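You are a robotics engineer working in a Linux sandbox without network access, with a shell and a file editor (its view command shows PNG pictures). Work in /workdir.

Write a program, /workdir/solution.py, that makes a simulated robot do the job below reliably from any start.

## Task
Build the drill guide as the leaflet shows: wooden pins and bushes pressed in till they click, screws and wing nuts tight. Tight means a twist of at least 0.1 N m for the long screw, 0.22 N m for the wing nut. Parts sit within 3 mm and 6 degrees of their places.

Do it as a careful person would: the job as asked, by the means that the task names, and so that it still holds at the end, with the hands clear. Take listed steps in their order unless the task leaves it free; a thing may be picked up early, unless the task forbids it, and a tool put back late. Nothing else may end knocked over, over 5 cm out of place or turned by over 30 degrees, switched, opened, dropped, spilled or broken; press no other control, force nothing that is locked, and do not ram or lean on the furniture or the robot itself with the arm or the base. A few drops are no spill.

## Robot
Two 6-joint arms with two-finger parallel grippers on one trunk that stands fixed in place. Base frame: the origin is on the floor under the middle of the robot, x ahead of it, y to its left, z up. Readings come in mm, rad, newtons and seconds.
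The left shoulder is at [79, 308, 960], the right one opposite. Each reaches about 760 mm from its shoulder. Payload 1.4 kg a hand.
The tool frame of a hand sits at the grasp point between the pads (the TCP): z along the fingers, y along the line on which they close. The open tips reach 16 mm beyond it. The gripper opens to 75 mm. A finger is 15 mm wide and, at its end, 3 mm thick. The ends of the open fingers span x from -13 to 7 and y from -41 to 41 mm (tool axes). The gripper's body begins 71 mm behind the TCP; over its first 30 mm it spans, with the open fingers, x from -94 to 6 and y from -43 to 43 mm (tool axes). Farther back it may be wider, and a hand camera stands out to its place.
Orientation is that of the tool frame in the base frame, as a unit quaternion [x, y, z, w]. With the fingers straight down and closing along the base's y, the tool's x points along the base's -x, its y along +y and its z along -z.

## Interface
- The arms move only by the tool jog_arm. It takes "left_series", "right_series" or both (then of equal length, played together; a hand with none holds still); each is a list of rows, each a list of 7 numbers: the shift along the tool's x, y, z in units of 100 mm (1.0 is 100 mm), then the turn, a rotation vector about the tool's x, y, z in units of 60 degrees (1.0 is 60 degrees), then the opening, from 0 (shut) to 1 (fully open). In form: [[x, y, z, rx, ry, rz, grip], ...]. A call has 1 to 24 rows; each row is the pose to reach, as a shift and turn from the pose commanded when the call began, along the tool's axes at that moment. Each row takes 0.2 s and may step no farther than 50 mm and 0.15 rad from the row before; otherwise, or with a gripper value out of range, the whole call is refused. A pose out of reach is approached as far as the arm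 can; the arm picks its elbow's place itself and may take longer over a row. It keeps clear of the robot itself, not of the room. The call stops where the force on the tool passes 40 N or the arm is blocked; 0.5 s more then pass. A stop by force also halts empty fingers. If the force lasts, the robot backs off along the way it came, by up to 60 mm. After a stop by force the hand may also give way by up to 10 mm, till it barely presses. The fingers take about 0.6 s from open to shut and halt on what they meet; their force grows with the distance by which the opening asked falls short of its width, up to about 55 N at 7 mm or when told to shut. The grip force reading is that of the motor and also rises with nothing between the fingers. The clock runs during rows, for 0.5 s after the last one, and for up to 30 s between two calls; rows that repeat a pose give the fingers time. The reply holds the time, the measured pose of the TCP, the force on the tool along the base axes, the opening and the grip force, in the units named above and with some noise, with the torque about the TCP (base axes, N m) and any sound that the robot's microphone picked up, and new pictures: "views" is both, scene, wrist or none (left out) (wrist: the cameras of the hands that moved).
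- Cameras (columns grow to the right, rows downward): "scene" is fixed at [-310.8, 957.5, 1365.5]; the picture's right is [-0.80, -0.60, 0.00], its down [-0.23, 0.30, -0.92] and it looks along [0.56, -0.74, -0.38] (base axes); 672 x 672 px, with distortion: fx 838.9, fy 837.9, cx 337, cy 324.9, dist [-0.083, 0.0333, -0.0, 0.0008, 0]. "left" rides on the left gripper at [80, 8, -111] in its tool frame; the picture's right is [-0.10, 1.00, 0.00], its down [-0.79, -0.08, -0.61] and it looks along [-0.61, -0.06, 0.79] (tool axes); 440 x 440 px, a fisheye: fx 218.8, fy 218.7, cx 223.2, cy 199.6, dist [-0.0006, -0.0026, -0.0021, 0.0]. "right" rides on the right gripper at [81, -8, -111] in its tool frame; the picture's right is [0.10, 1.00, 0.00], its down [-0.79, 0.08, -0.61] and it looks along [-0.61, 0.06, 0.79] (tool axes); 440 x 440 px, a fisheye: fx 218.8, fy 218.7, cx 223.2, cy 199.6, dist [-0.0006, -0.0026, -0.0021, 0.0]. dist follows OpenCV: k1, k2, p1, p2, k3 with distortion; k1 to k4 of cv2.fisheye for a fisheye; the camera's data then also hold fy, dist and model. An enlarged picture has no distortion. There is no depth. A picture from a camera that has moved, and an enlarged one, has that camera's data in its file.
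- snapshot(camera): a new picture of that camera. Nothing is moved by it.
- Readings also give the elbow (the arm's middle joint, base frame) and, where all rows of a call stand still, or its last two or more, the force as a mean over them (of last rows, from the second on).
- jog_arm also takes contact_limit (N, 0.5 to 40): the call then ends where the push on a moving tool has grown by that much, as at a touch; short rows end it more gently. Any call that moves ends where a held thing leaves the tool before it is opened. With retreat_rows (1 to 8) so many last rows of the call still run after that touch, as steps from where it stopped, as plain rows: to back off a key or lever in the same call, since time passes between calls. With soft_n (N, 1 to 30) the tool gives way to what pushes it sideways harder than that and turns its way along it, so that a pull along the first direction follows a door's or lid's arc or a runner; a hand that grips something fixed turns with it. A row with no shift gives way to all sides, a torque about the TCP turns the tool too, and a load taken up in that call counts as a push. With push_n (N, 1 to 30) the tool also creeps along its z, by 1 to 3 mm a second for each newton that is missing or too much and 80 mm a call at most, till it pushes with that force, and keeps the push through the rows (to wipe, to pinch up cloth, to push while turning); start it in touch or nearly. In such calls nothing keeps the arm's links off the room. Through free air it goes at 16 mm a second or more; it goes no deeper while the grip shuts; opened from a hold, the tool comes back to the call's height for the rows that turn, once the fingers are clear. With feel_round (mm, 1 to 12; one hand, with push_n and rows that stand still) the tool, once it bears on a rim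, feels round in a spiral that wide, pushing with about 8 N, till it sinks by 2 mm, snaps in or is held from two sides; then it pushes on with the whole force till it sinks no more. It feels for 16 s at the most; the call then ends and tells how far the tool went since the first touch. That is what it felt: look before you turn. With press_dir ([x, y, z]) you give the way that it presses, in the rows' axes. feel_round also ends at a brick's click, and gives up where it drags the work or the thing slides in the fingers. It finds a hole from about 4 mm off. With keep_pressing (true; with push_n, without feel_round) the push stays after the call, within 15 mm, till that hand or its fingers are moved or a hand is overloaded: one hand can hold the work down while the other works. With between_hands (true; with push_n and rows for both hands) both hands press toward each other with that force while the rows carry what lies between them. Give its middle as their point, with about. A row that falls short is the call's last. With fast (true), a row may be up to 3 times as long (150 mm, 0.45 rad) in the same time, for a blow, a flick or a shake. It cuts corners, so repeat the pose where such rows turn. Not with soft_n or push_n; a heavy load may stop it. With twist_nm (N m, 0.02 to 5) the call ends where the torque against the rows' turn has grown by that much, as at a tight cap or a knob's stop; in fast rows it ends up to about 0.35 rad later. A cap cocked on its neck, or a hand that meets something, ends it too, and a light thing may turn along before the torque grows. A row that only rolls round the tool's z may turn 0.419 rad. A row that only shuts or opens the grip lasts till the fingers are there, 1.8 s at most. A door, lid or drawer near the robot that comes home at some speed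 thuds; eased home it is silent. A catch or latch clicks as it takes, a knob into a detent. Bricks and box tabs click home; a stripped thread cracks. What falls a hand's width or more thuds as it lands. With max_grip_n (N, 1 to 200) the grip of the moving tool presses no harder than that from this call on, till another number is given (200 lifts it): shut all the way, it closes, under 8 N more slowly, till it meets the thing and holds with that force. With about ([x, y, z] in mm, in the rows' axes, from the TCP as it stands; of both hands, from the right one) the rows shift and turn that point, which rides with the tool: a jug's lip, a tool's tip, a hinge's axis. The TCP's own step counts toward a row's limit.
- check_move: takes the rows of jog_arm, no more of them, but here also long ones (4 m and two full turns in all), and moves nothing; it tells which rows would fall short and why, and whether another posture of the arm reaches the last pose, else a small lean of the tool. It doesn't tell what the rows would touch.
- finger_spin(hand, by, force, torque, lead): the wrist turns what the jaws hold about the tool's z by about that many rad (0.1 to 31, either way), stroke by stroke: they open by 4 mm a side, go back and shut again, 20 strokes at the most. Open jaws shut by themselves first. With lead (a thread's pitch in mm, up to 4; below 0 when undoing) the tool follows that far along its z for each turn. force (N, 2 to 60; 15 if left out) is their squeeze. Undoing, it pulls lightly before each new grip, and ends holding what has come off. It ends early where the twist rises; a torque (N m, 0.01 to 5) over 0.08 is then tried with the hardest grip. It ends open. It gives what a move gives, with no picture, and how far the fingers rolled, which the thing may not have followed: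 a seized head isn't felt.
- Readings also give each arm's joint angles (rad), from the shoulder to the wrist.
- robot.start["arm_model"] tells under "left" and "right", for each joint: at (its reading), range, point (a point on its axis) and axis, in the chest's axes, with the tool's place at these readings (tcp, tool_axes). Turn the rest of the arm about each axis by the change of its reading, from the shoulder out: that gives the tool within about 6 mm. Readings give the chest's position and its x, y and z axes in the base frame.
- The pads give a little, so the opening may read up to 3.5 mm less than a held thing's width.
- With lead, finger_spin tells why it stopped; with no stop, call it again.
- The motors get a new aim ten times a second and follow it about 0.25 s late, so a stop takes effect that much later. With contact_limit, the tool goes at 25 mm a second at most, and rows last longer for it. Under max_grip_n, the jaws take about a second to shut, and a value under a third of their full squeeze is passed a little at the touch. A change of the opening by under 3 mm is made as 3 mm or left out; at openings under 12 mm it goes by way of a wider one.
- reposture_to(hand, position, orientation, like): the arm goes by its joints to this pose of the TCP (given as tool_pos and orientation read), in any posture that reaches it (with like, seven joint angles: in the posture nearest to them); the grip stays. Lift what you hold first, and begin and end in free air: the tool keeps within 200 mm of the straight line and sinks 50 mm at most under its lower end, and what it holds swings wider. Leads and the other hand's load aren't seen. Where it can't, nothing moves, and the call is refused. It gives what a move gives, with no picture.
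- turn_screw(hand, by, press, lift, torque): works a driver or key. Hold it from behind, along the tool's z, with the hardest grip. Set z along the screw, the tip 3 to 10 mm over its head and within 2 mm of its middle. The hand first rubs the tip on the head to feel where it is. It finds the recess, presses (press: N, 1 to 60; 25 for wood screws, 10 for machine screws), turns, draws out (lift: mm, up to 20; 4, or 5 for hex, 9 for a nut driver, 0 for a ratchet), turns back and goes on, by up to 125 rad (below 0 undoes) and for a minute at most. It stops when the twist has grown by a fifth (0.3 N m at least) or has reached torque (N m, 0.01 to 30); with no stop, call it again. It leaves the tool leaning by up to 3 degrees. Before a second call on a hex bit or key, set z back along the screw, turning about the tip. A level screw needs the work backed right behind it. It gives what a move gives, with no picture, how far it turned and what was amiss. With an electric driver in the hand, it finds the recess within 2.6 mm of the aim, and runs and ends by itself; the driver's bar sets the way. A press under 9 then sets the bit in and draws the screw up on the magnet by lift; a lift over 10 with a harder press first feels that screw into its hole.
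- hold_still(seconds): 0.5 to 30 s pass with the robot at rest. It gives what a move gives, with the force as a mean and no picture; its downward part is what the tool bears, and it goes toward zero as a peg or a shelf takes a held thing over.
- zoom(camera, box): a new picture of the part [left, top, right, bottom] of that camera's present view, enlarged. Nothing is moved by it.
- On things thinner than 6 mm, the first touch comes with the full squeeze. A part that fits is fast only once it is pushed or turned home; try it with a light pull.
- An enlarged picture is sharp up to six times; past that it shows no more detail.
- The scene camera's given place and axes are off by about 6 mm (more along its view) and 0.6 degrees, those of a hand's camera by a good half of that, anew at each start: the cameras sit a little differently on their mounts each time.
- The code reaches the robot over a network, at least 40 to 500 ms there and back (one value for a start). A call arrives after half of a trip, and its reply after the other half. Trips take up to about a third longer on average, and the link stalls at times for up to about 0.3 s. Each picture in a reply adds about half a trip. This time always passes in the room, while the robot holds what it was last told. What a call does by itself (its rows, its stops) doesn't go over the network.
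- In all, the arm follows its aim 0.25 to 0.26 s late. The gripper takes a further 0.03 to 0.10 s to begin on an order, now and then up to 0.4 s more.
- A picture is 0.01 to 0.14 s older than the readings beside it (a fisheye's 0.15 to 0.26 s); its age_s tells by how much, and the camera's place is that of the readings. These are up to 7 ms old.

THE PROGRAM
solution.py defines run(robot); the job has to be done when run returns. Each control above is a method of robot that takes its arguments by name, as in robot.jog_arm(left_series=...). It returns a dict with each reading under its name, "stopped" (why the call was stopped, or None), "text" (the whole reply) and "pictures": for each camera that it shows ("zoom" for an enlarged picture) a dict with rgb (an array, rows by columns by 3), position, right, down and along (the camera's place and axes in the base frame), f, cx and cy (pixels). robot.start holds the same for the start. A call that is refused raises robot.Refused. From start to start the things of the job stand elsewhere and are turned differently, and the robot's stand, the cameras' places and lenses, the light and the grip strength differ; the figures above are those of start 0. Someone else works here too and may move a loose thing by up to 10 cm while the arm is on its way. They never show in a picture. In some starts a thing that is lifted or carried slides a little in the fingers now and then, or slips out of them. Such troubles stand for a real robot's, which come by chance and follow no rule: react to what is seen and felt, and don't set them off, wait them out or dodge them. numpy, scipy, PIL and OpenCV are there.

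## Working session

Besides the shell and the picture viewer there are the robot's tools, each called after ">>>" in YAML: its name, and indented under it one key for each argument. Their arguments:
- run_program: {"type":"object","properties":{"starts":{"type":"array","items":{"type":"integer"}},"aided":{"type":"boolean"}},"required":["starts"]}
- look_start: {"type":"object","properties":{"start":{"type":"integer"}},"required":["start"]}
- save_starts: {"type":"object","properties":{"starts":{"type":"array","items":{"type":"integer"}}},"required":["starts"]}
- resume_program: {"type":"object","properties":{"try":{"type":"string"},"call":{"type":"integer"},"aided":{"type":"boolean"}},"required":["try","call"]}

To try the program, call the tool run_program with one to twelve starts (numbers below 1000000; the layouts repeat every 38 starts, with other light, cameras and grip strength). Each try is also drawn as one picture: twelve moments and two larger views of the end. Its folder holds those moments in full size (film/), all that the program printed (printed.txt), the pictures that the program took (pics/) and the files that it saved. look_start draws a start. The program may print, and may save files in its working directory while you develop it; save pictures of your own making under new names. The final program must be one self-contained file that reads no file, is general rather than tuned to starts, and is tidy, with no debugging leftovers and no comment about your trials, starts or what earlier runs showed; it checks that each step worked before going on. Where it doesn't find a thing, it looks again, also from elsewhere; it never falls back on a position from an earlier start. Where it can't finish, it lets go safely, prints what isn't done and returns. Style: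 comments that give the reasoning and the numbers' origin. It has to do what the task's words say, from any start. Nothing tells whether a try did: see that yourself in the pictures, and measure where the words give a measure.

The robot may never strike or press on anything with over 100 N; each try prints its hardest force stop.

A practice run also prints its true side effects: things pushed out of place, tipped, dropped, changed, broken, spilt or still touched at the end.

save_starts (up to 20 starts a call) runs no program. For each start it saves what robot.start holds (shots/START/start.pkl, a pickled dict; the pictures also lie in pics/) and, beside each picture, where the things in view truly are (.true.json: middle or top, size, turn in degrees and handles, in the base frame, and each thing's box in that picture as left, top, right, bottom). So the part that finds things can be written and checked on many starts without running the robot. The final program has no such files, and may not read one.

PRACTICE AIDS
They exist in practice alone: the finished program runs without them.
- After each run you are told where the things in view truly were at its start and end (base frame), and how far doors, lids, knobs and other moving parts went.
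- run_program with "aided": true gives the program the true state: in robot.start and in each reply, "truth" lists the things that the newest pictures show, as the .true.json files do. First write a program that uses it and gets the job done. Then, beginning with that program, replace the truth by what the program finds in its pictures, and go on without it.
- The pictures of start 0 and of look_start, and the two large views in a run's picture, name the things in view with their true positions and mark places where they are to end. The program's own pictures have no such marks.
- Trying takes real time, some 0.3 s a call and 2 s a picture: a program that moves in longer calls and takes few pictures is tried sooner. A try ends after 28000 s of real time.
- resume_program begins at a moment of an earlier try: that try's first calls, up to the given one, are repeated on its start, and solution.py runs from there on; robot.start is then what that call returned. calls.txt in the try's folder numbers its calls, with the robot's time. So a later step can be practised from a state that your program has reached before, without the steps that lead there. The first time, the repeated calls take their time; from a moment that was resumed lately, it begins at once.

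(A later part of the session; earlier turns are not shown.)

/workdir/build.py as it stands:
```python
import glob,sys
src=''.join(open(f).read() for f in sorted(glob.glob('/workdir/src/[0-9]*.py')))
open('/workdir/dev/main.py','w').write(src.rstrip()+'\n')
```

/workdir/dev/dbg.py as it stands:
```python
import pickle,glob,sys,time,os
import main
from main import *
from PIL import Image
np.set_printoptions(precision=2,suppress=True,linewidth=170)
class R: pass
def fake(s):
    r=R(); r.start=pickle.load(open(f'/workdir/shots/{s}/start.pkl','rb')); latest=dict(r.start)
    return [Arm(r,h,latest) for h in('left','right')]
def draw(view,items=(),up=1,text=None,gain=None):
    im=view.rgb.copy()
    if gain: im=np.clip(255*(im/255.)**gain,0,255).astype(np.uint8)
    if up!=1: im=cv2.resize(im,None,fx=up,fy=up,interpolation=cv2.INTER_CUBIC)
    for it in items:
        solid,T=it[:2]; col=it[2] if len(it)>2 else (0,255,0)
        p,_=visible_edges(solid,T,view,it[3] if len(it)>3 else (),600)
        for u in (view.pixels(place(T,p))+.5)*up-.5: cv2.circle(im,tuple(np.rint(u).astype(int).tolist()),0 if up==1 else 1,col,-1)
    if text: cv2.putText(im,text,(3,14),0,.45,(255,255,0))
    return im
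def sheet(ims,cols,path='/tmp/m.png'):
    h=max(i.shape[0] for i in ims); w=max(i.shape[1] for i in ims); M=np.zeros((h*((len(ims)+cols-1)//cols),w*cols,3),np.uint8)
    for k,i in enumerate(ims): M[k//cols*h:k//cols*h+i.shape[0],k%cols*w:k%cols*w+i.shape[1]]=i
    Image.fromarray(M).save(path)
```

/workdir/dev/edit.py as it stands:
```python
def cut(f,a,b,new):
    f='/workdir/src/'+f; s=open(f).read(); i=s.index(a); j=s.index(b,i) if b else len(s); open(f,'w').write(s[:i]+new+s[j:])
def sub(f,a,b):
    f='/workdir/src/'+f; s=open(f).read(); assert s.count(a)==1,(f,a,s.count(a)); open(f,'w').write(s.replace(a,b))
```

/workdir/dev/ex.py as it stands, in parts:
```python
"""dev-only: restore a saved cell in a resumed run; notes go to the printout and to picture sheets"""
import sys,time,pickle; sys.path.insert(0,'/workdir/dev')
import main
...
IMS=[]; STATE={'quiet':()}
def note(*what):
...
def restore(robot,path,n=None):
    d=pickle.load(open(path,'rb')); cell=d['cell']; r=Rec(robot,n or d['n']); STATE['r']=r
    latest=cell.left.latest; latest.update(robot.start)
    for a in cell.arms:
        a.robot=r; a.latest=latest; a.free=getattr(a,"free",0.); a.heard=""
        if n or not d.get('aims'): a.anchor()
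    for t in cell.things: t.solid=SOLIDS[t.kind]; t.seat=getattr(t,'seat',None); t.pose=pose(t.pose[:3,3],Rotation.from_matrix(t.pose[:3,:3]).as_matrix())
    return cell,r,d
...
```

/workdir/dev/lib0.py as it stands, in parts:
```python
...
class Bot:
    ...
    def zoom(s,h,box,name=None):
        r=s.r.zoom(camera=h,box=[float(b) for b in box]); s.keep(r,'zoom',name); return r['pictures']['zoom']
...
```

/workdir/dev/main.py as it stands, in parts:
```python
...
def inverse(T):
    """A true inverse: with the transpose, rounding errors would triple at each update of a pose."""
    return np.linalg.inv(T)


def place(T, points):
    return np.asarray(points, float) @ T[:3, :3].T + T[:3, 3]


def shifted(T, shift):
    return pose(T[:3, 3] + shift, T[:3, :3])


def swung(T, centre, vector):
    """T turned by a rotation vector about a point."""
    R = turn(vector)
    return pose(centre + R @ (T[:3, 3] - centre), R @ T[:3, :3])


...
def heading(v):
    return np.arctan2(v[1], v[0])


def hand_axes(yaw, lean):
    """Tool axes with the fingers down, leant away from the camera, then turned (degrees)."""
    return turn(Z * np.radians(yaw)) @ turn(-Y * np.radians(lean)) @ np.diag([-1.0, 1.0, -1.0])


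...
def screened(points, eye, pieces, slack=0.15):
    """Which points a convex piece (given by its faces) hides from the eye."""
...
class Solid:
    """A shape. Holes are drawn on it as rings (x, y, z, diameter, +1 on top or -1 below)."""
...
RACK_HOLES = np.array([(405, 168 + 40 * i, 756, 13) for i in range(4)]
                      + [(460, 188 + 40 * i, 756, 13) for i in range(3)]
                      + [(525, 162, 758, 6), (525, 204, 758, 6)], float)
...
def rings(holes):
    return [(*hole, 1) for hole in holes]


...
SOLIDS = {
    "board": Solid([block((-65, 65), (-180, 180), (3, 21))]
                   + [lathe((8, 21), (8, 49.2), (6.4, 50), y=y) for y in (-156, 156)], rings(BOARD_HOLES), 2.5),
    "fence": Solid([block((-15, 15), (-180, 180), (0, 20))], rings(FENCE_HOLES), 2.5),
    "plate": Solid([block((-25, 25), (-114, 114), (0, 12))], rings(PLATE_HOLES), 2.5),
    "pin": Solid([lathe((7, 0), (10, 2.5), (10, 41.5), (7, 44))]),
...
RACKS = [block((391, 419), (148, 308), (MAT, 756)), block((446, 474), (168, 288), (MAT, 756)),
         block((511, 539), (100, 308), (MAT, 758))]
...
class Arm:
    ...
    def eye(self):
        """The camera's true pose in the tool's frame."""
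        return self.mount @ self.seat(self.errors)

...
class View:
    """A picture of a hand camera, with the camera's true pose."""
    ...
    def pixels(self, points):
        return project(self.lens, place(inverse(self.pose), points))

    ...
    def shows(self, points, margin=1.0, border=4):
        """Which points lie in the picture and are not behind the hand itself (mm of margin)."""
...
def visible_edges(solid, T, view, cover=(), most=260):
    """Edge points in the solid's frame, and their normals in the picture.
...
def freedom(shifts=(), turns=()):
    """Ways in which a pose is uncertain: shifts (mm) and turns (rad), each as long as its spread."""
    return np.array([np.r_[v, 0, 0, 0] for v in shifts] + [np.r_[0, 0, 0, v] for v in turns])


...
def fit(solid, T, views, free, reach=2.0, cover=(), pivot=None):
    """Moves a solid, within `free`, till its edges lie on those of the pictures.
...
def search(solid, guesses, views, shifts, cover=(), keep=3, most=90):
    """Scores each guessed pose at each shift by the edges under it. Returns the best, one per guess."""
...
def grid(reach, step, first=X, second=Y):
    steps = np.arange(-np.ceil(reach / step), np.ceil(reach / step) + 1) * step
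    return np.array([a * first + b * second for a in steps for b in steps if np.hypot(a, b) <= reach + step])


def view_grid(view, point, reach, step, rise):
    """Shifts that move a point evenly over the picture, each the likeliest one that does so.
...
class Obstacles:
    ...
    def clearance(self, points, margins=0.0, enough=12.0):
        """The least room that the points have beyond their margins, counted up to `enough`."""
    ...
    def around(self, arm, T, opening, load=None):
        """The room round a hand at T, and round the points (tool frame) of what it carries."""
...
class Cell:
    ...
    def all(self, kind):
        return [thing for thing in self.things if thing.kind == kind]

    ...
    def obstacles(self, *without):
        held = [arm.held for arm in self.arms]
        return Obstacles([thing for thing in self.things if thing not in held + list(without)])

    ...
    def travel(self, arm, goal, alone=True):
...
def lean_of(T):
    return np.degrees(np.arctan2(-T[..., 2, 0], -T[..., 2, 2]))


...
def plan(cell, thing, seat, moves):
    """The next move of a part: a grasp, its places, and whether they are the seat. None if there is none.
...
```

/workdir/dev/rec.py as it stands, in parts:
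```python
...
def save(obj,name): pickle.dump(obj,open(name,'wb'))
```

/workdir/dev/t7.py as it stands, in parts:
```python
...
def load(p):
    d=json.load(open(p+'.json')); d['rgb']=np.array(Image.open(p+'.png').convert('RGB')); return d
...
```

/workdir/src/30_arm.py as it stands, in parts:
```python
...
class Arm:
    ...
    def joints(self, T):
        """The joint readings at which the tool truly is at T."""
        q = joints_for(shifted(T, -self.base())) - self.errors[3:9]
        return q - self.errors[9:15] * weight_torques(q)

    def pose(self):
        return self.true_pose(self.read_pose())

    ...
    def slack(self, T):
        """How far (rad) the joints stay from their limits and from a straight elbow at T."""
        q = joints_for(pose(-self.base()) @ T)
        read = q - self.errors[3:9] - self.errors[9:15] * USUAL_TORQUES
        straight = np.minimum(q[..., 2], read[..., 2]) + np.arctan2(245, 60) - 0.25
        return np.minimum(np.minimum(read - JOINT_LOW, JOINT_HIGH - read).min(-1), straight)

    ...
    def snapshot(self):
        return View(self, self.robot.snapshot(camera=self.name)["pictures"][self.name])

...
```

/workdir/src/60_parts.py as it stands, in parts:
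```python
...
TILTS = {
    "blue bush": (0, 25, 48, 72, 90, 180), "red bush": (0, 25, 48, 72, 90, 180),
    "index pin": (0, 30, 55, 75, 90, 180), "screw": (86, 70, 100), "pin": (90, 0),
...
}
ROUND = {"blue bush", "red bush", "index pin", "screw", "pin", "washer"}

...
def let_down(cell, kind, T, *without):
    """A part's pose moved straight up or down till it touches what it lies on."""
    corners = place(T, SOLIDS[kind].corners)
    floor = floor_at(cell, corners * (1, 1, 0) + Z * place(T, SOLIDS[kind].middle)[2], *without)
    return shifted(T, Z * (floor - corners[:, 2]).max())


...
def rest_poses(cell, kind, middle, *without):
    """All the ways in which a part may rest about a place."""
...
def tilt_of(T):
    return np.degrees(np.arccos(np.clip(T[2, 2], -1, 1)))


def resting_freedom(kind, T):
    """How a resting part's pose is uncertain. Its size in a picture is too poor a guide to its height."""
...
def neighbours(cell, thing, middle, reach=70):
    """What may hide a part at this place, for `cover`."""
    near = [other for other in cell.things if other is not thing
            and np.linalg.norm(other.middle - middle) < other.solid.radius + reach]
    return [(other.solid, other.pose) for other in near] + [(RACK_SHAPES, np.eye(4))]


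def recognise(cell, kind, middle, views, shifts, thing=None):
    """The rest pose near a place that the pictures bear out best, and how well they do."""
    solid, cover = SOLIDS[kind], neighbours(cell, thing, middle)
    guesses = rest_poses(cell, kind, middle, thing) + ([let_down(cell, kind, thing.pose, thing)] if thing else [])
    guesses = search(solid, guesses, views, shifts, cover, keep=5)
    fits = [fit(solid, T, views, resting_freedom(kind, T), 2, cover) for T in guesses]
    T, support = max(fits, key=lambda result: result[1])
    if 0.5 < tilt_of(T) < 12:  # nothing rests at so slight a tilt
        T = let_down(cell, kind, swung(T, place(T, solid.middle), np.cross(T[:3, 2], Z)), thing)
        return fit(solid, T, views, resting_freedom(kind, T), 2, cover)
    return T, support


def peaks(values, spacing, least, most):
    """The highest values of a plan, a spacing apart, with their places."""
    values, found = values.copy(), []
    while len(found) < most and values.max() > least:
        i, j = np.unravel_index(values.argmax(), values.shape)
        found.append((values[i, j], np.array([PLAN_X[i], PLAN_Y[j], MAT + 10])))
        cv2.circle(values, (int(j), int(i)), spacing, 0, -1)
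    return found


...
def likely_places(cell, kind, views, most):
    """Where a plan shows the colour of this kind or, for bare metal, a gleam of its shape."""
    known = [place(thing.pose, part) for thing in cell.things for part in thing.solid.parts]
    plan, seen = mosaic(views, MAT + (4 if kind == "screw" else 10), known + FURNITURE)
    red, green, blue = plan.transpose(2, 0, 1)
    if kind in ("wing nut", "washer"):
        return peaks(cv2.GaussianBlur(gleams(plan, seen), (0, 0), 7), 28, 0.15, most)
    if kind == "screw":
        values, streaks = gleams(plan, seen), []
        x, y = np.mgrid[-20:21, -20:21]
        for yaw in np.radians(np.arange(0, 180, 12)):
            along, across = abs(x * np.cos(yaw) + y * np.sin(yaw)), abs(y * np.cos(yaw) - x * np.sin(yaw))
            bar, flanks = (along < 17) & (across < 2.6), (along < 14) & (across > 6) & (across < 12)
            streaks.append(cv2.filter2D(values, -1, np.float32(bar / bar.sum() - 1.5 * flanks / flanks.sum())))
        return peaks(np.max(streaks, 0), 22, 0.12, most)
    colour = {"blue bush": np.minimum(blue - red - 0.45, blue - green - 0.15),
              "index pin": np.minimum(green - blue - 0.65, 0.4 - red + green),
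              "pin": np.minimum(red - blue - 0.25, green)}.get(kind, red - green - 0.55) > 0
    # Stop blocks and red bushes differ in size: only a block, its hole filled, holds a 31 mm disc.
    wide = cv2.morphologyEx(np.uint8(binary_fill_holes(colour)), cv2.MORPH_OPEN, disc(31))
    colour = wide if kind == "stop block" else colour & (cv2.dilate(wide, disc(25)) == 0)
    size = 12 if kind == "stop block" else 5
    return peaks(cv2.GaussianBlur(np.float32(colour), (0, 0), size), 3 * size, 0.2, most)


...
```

```bash
cd /workdir; cat > /tmp/e.py <<'EOF'
import sys; sys.path.insert(0,'/workdir/dev')
from edit import *
cut('60_parts.py','def recognise(','def peaks(','''def painted(kind, logs):
    """Where colours (logarithms of red, green and blue) are those of a kind's paint or wood."""
    red, green, blue = np.moveaxis(logs, -1, 0)
    return {"blue bush": np.minimum(blue - red - 0.45, blue - green - 0.15),
            "index pin": np.minimum(green - blue - 0.65, 0.4 - red + green),
            "pin": np.minimum(red - blue - 0.25, green)}.get(kind, red - green - 0.55) > 0


def sureness(kind, T, support, views, cover):
    """0 to 1: the support of a pose, less where little of the part shows or its colour is missing."""
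    solid, shares, colours = SOLIDS[kind], [], []
    for view in views:
        edges = solid.edges(place(inverse(T), view.eye))[0]
        shares.append(len(visible_edges(solid, T, view, cover, len(edges) + 1)[0]) / len(edges))
        if kind in PAINTED:
            head = solid.parts[-1]
            points = place(T, 0.8 * head + 0.2 * head.mean(0))
            seen = view.shows(points) & ~screened(place(inverse(T), points), place(inverse(T), view.eye), solid.pieces[:-1])
            for other, there in cover:
                seen &= ~screened(place(inverse(there), points), place(inverse(there), view.eye), other.pieces)
            columns, rows = np.rint(view.pixels(points[seen])).astype(int).T
            colours += list(painted(kind, np.log(view.rgb[rows, columns] + 8.0)))
    colour = np.sum(colours) / (len(colours) + 1) if kind in PAINTED else 1
    return support * np.sqrt(min(np.mean(shares) / 0.8, 1)) * min(0.3 + colour, 1)


def recognise(cell, kind, middle, views, shifts, thing=None):
    """The rest pose near a place that the pictures bear out best, and how sure that is."""
    solid, cover = SOLIDS[kind], neighbours(cell, thing, middle)
    others = cell.obstacles(thing)

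    def refined(T):
        T, support = fit(solid, T, views, resting_freedom(kind, T), 2, cover)
        if 0.5 < tilt_of(T) < 12:  # nothing rests at so slight a tilt
            return refined(let_down(cell, kind, swung(T, place(T, solid.middle), np.cross(T[:3, 2], Z)), thing))
        # The camera's place is good to some 3 mm, so the part may seem that far inside something.
        inside = max(-others.clearance(place(T, solid.skin)) - 3, 0)
        return T, sureness(kind, T, support, views, cover) - 0.05 * inside

    guesses = search(solid, rest_poses(cell, kind, middle, thing), views, shifts, cover, keep=7)
    if thing:
        guesses += search(solid, [let_down(cell, kind, thing.pose, thing)], views, shifts, cover)
    return max(map(refined, guesses), key=lambda result: result[1])


''')
sub('60_parts.py','ROUND = {','PAINTED = {"blue bush", "red bush", "index pin", "stop block"}\nROUND = {')
cut('60_parts.py','    colour = {"blue bush": np.minimum(blue - red - 0.45, blue - green - 0.15),\n              "index pin": np.minimum(green - blue - 0.65, 0.4 - red + green),\n              "pin": np.minimum(red - blue - 0.25, green)}.get(kind, red - green - 0.55) > 0\n    # Stop','    # Stop blocks','    colour = painted(kind, plan)\n')
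sub('60_parts.py','    red, green, blue = plan.transpose(2, 0, 1)\n    if kind in ("wing nut"','    if kind in ("wing nut"')
EOF
python /tmp/e.py; python build.py; cat >> dev/ex.py <<'EOF'
def load_view(arm,stem,width=28):
    import json
    d=json.load(open(stem+'.json')); d['rgb']=cv2.imread(stem+'.png')[...,::-1].copy(); arm.latest[f'{arm.name}_gripper_width']=width
    if 'dist' not in d and 'zoom' not in stem: d={**arm.lens,**d}
    return View(arm,d)
def unpickle(path):
    d=pickle.load(open(path,'rb'))
    for t in d['cell'].things: t.solid=SOLIDS[t.kind]
    return d
EOF
cat > dev/t13.py <<'EOF'
from ex import *
import glob,os
os.chdir('/tmp')
cell=unpickle('/workdir/runs/056_start1/e11c.pk')['cell']; t=[t for t in cell.all('blue bush') if not t.seat][0]
stems=sorted(glob.glob('/workdir/runs/056_start1/pics/*zoom.json'),key=lambda f:int(os.path.basename(f).split('_')[0]))[-9:]
T0=t.pose
for f,h in zip(stems,'rllllrlll'):
    log=None
    best=[]
    for arm in cell.arms:
        v=load_view(arm,f[:-5]); best.append((abs(v.lens['right']@v.tool[:3,1]-0.995)+(arm.slack(v.tool)<0),v))
    h=[l.split()[2] for l in open('/workdir/runs/056_start1/log.txt') if ' zoom ' in l][-9:][stems.index(f)]
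    v=load_view(cell.left if h=='l' else cell.right,f[:-5]); t.pose=T0; t0=time.time()
    T,s=recognise(cell,t.kind,t.middle,[v],view_grid(v,t.middle,9,.8,.55),t)
    note(h,(v,t.solid,T),s,place(T,t.solid.middle),tilt_of(T),np.degrees(heading(T[:3,2])),time.time()-t0)
sheet(IMS,5)
EOF
cd dev; OMP_NUM_THREADS=1 python t13.py
```

```text
[] r 0.38 [434.9 212.9 753.6] 28.18 -1.10 0.42 #0
[] l 0.65 [436.5 207.3 750.7] 84.77 0.37 0.41 #1
[] l 0.53 [446.3 207.6 754.7] 87.76 179.43 0.45 #2
[] l 0.60 [448.  208.1 757.5] 88.90 -179.95 0.46 #3
[] r 0.45 [447.  207.6 755.7] 87.30 179.68 0.41 #4
[] l 0.58 [448.  208.1 758.6] 89.10 179.22 0.42 #5
[] r 0.69 [433.6 208.6 751.1] 98.84 0.57 0.39 #6
[] l 0.43 [434.2 205.1 751.8] 94.02 -4.24 0.41 #7
[] l 0.45 [433.7 205.5 751.4] 91.26 -0.83 0.37 #8
```

View /tmp/m.png

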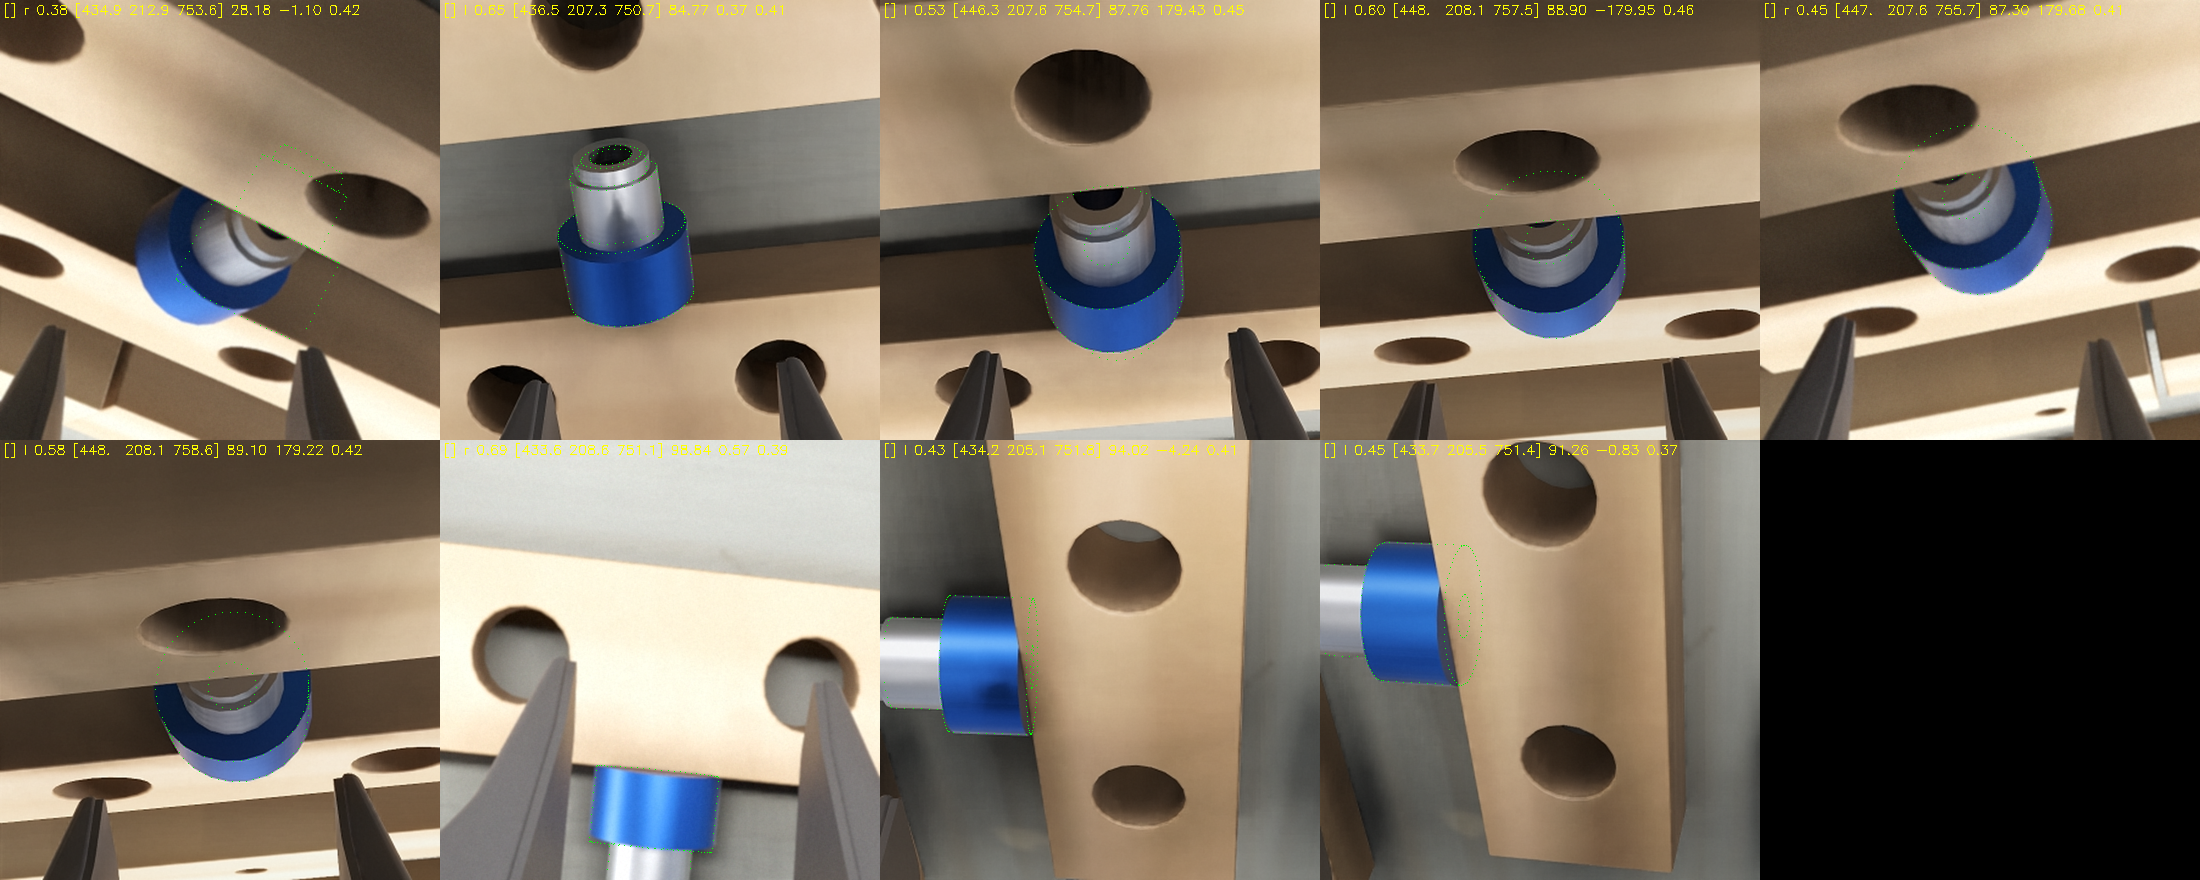

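```bash
cd /workdir; cat > /tmp/e.py <<'EOF'
import sys; sys.path.insert(0,'/workdir/dev')
from edit import *
sub('60_parts.py','points = place(T, 0.8 * head + 0.2 * head.mean(0))','points = place(T, np.vstack([head.mean(0) + (head - head.mean(0)) * (s, s, 0.9) for s in (0.55, 0.85)]))')
sub('60_parts.py','min(0.3 + colour, 1)','min(0.15 + colour, 1)')
sub('60_parts.py','- 3, 0)\n        return T, sureness(kind, T, support, views, cover) - 0.05 * inside','- 3, 0)\n        return T, sureness(kind, T, support, views, cover) - 0.08 * inside')
sub('60_parts.py','keep=7','keep=12')
EOF
python /tmp/e.py; python build.py; cd dev; OMP_NUM_THREADS=1 python t13.py; sed -i 's/t.pose=T0; t0/t.pose=T0 if len(IMS)<2 else T1; t0/; s/^    note(h,/    if len(IMS)==1: T1=T\n    note(h,/' t13.py;  OMP_NUM_THREADS=1 python t13.py
```

```text
[] r 0.31 [440.8 209.7 754.2] 92.40 1.10 0.51 #0
[] l 0.60 [436.5 207.3 750.7] 84.77 0.37 0.50 #1
[] l 0.39 [440.6 207.4 752.3] 90.41 0.22 0.53 #2
[] l 0.36 [440.9 208.2 754.3] 22.42 0.93 0.51 #3
[] r 0.35 [439.7 213.  752.4] 25.83 -2.09 0.49 #4
[] l 0.33 [448.  208.1 758.6] 89.10 179.22 0.51 #5
[] r 0.69 [433.6 208.6 751.1] 98.84 0.57 0.46 #6
[] l 0.40 [435.9 205.1 751.9] 83.22 5.62 0.49 #7
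[] l 0.39 [433.7 205.5 751.4] 91.26 -0.83 0.49 #8
[] r 0.31 [440.8 209.7 754.2] 92.40 1.10 0.54 #0
[] l 0.60 [436.5 207.3 750.7] 84.77 0.37 0.54 #1
[] l 0.46 [440.  207.5 752.7] 90.66 -0.02 0.54 #2
[] l 0.38 [439.2 208.1 755. ] 22.45 1.03 0.51 #3
[] r 0.39 [437.1 207.7 753.6] 25.91 -1.89 0.50 #4
[] l 0.24 [439.9 208.  757.9] 76.00 176.76 0.44 #5
[] r 0.68 [433.5 208.6 751.1] 99.10 0.51 0.41 #6
[] l 0.42 [435.4 205.1 751.9] 84.62 3.89 0.47 #7
[] l 0.45 [434.5 205.5 751.4] 84.24 2.37 0.48 #8
```

```bash
cd /workdir; cat > dev/t14.py <<'EOF'
from ex import *
import glob,os
os.chdir('/tmp')
cell=unpickle('/workdir/runs/056_start1/e11c.pk')['cell']; t=[t for t in cell.all('blue bush') if not t.seat][0]
stems=sorted(glob.glob('/workdir/runs/056_start1/pics/*zoom.json'),key=lambda f:int(os.path.basename(f).split('_')[0]))[-9:]
fine=Solid(RACKS,rings(RACK_HOLES),1.2); fine.middle=np.array([435,208,751.])
for f in stems:
    h=[l.split()[2] for l in open('/workdir/runs/056_start1/log.txt') if ' zoom ' in l][-9:][stems.index(f)]
    v=load_view(cell.left if h=='l' else cell.right,f[:-5])
    a,b=v.pose[:3,0],v.pose[:3,1]
    T=search(fine,[np.eye(4)],[v],grid(9,.7,a,b),most=400)[0]
    T,s=fit(fine,T,[v],freedom(3*np.eye(3)),1)
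    note(h,(v,fine,T),s,T[:3,3],'cam',T[:3,3]@v.pose[:3,:3],'lean',lean_of(v.tool),'q',np.degrees(v.q),'tq',(v.torques*10))
sheet(IMS,5)
EOF
cd dev; OMP_NUM_THREADS=1 python t14.py
```

```text
[] r 0.73 [4.4 2.  2.9] cam [-1.1  3.9  3.9] lean 38.59 q [ 70.1  65.4 -38.6  37.  -32.6  36.3] tq [  0.  131.5  54.9   5.5   2.1   0.2] #0
[] l 0.79 [-1.1 -0.2  2.7] cam [-0.3  1.  -2.8] lean 3.04 q [-15.1  25.6  27.6  34.2  -0.2 -13.2] tq [ 0.  74.7 38.4 -0.8  0.4  0. ] #1
[] l 0.79 [-2.4  0.2  5.5] cam [ 0.2  3.9 -4.6] lean 26.54 q [-21.1  13.1  54.   -1.6   8.9 -18.2] tq [ 0.  54.4 35.3  5.  -0.4 -0. ] #2
[] l 0.90 [-3.3  0.8  8.1] cam [ 1.   7.4 -4.7] lean 42.37 q [-25.7  10.2  68.6 -27.8  16.5 -18.5] tq [ 0.  44.8 29.8  8.5 -0.9 -0. ] #3
[] r 0.61 [ 4.6 -0.3  3.4] cam [1.2 4.3 3.7] lean 38.60 q [ 69.   64.1 -36.4  42.5 -36.7  84.3] tq [  0.  129.9  54.2   5.    2.1  -0.4] #4
[] l 0.90 [-3.5  1.   8.9] cam [ 1.3  8.3 -4.7] lean 44.56 q [-26.6  12.8  70.1 -33.8  17.7 -18. ] tq [ 0.  45.6 26.9  8.9 -1.  -0. ] #5
[] r 0.92 [-0.9  1.   3.5] cam [-1.   1.2 -3.4] lean -29.51 q [  72.8   70.4  -43.9   50.6  -27.7 -109.8] tq [  0.  132.4  53.1   3.6   3.8   0.1] #6
[] l 0.83 [-1.4 -2.5  0.9] cam [-1.3  2.2  1.5] lean 14.87 q [-15.9  28.4  25.   38.5 -16.8  71.7] tq [ 0.  78.1 38.1 -1.   0.3  0.2] #7
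[] l 0.84 [-2.1 -1.8  0.9] cam [-2.   1.6  1.2] lean 9.16 q [-19.2  35.9  13.3  51.3 -13.8  71.9] tq [ 0.  87.4 38.1 -3.3 -0.   0.4] #8
```

```bash
cd /workdir; cat > solution.py <<'EOF'
import sys; sys.path.insert(0,'/workdir/dev')
from ex import *
def run(robot):
    cell,r,d=restore(robot,'/workdir/runs/014_start1/found2.pk'); rng=np.random.default_rng(1); views=[]
    for arm in cell.arms:
        goals=[]; obstacles=cell.obstacles()
        while len(goals)<45:
            x,y=((440,228) if rng.random()<(.6 if arm.side>0 else .25) else (rng.uniform(400,590),rng.uniform(-200,-30)))+rng.uniform(-25,25,2)
            T=pose((x,y,rng.choice([805,825,870])),hand_axes(rng.uniform(-130,130),rng.uniform(-35,55)))
            T=shifted(T,-T[:3,2]*(1,1,0)*(T[2,3]-790))
            if arm.slack(T)>.06 and obstacles.around(arm,T,30)>=11.9: goals.append(T)
        now=arm.pose(); arm.opening=75 if arm.side<0 else 30
        while goals:
            q=arm.joints(now); k=int(np.argmin([abs(arm.joints(T)-q).sum() for T in goals])); now=goals.pop(k)
            try: cell.travel(arm,now)
            except Trouble as e: print(e); continue
            views.append(arm.snapshot())
    cell.left.latest.pop('pictures',None); save(dict(cell=cell,views=views),'wide.pk'); print(len(views))
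EOF
```

```text
(no output)
```

>>> resume_program:
  try: "014_start1"
  call: 87

```text
start 1: the program ran to its end; ended at 427 s after 190 calls; force stops 0; side effects: none; picture: runs/057_start1/film.png
truly, at the start (base frame, mm): guide fence middle [355.0, -112.0, 752.0], turned -90.0 degrees; bush plate middle [285.0, -112.0, 748.0], turned -90.0 degrees; stop block middle [263.0, -304.0, 752.0], turned 74.0 degrees; wide washer middle [375.0, -362.0, 753.0], turned -90.0 degrees; stop block middle [256.0, -367.0, 752.0], turned 109.0 degrees; wide washer middle [375.0, -422.0, 753.0], turned -90.0 degrees; index pin middle [286.0, 70.0, 762.0], turned 119.0 degrees; blue drill bush middle [235.0, 220.0, 752.0], turned -147.0 degrees; red drill bush middle [265.0, 158.0, 752.0], turned 107.0 degrees; blue drill bush middle [332.0, 207.0, 753.0], turned -84.0 degrees; red drill bush middle [465.0, 236.0, 752.0], turned 31.0 degrees; blue drill bush middle [237.0, 305.0, 752.0], turned 131.0 degrees; red drill bush middle [379.0, 158.0, 752.0], turned 106.0 degrees; blue drill bush middle [230.0, 162.0, 752.0], turned 78.0 degrees; locating pin middle [425.0, 288.0, 764.0], turned -90.0 degrees; long screw middle [260.0, 34.0, 746.0], turned -19.0 degrees
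truly, at the end (base frame, mm): guide fence middle [355.0, -112.0, 752.0], turned -90.0 degrees; bush plate middle [285.0, -112.0, 748.0], turned -90.0 degrees; stop block middle [263.0, -304.0, 752.0], turned 74.0 degrees; wide washer middle [375.0, -362.0, 753.0], turned -90.0 degrees; wide washer middle [375.0, -422.0, 753.0], turned -90.0 degrees; index pin middle [286.0, 70.0, 762.0], turned 119.0 degrees; blue drill bush middle [235.0, 220.0, 752.0], turned -147.0 degrees; red drill bush middle [265.0, 158.0, 752.0], turned 107.0 degrees; blue drill bush middle [332.0, 207.0, 753.0], turned -84.0 degrees; red drill bush middle [465.0, 236.0, 752.0], turned 31.0 degrees; blue drill bush middle [237.0, 305.0, 752.0], turned 131.0 degrees; red drill bush middle [379.0, 158.0, 752.0], turned 106.0 degrees; blue drill bush middle [230.0, 162.0, 752.0], turned 78.0 degrees; locating pin middle [425.0, 288.0, 764.0], turned -90.0 degrees; long screw middle [260.0, 34.0, 746.0], turned -19.0 degrees; wing nut middle [477.0, -490.0, 750.0], turned 9.0 degrees
90
```

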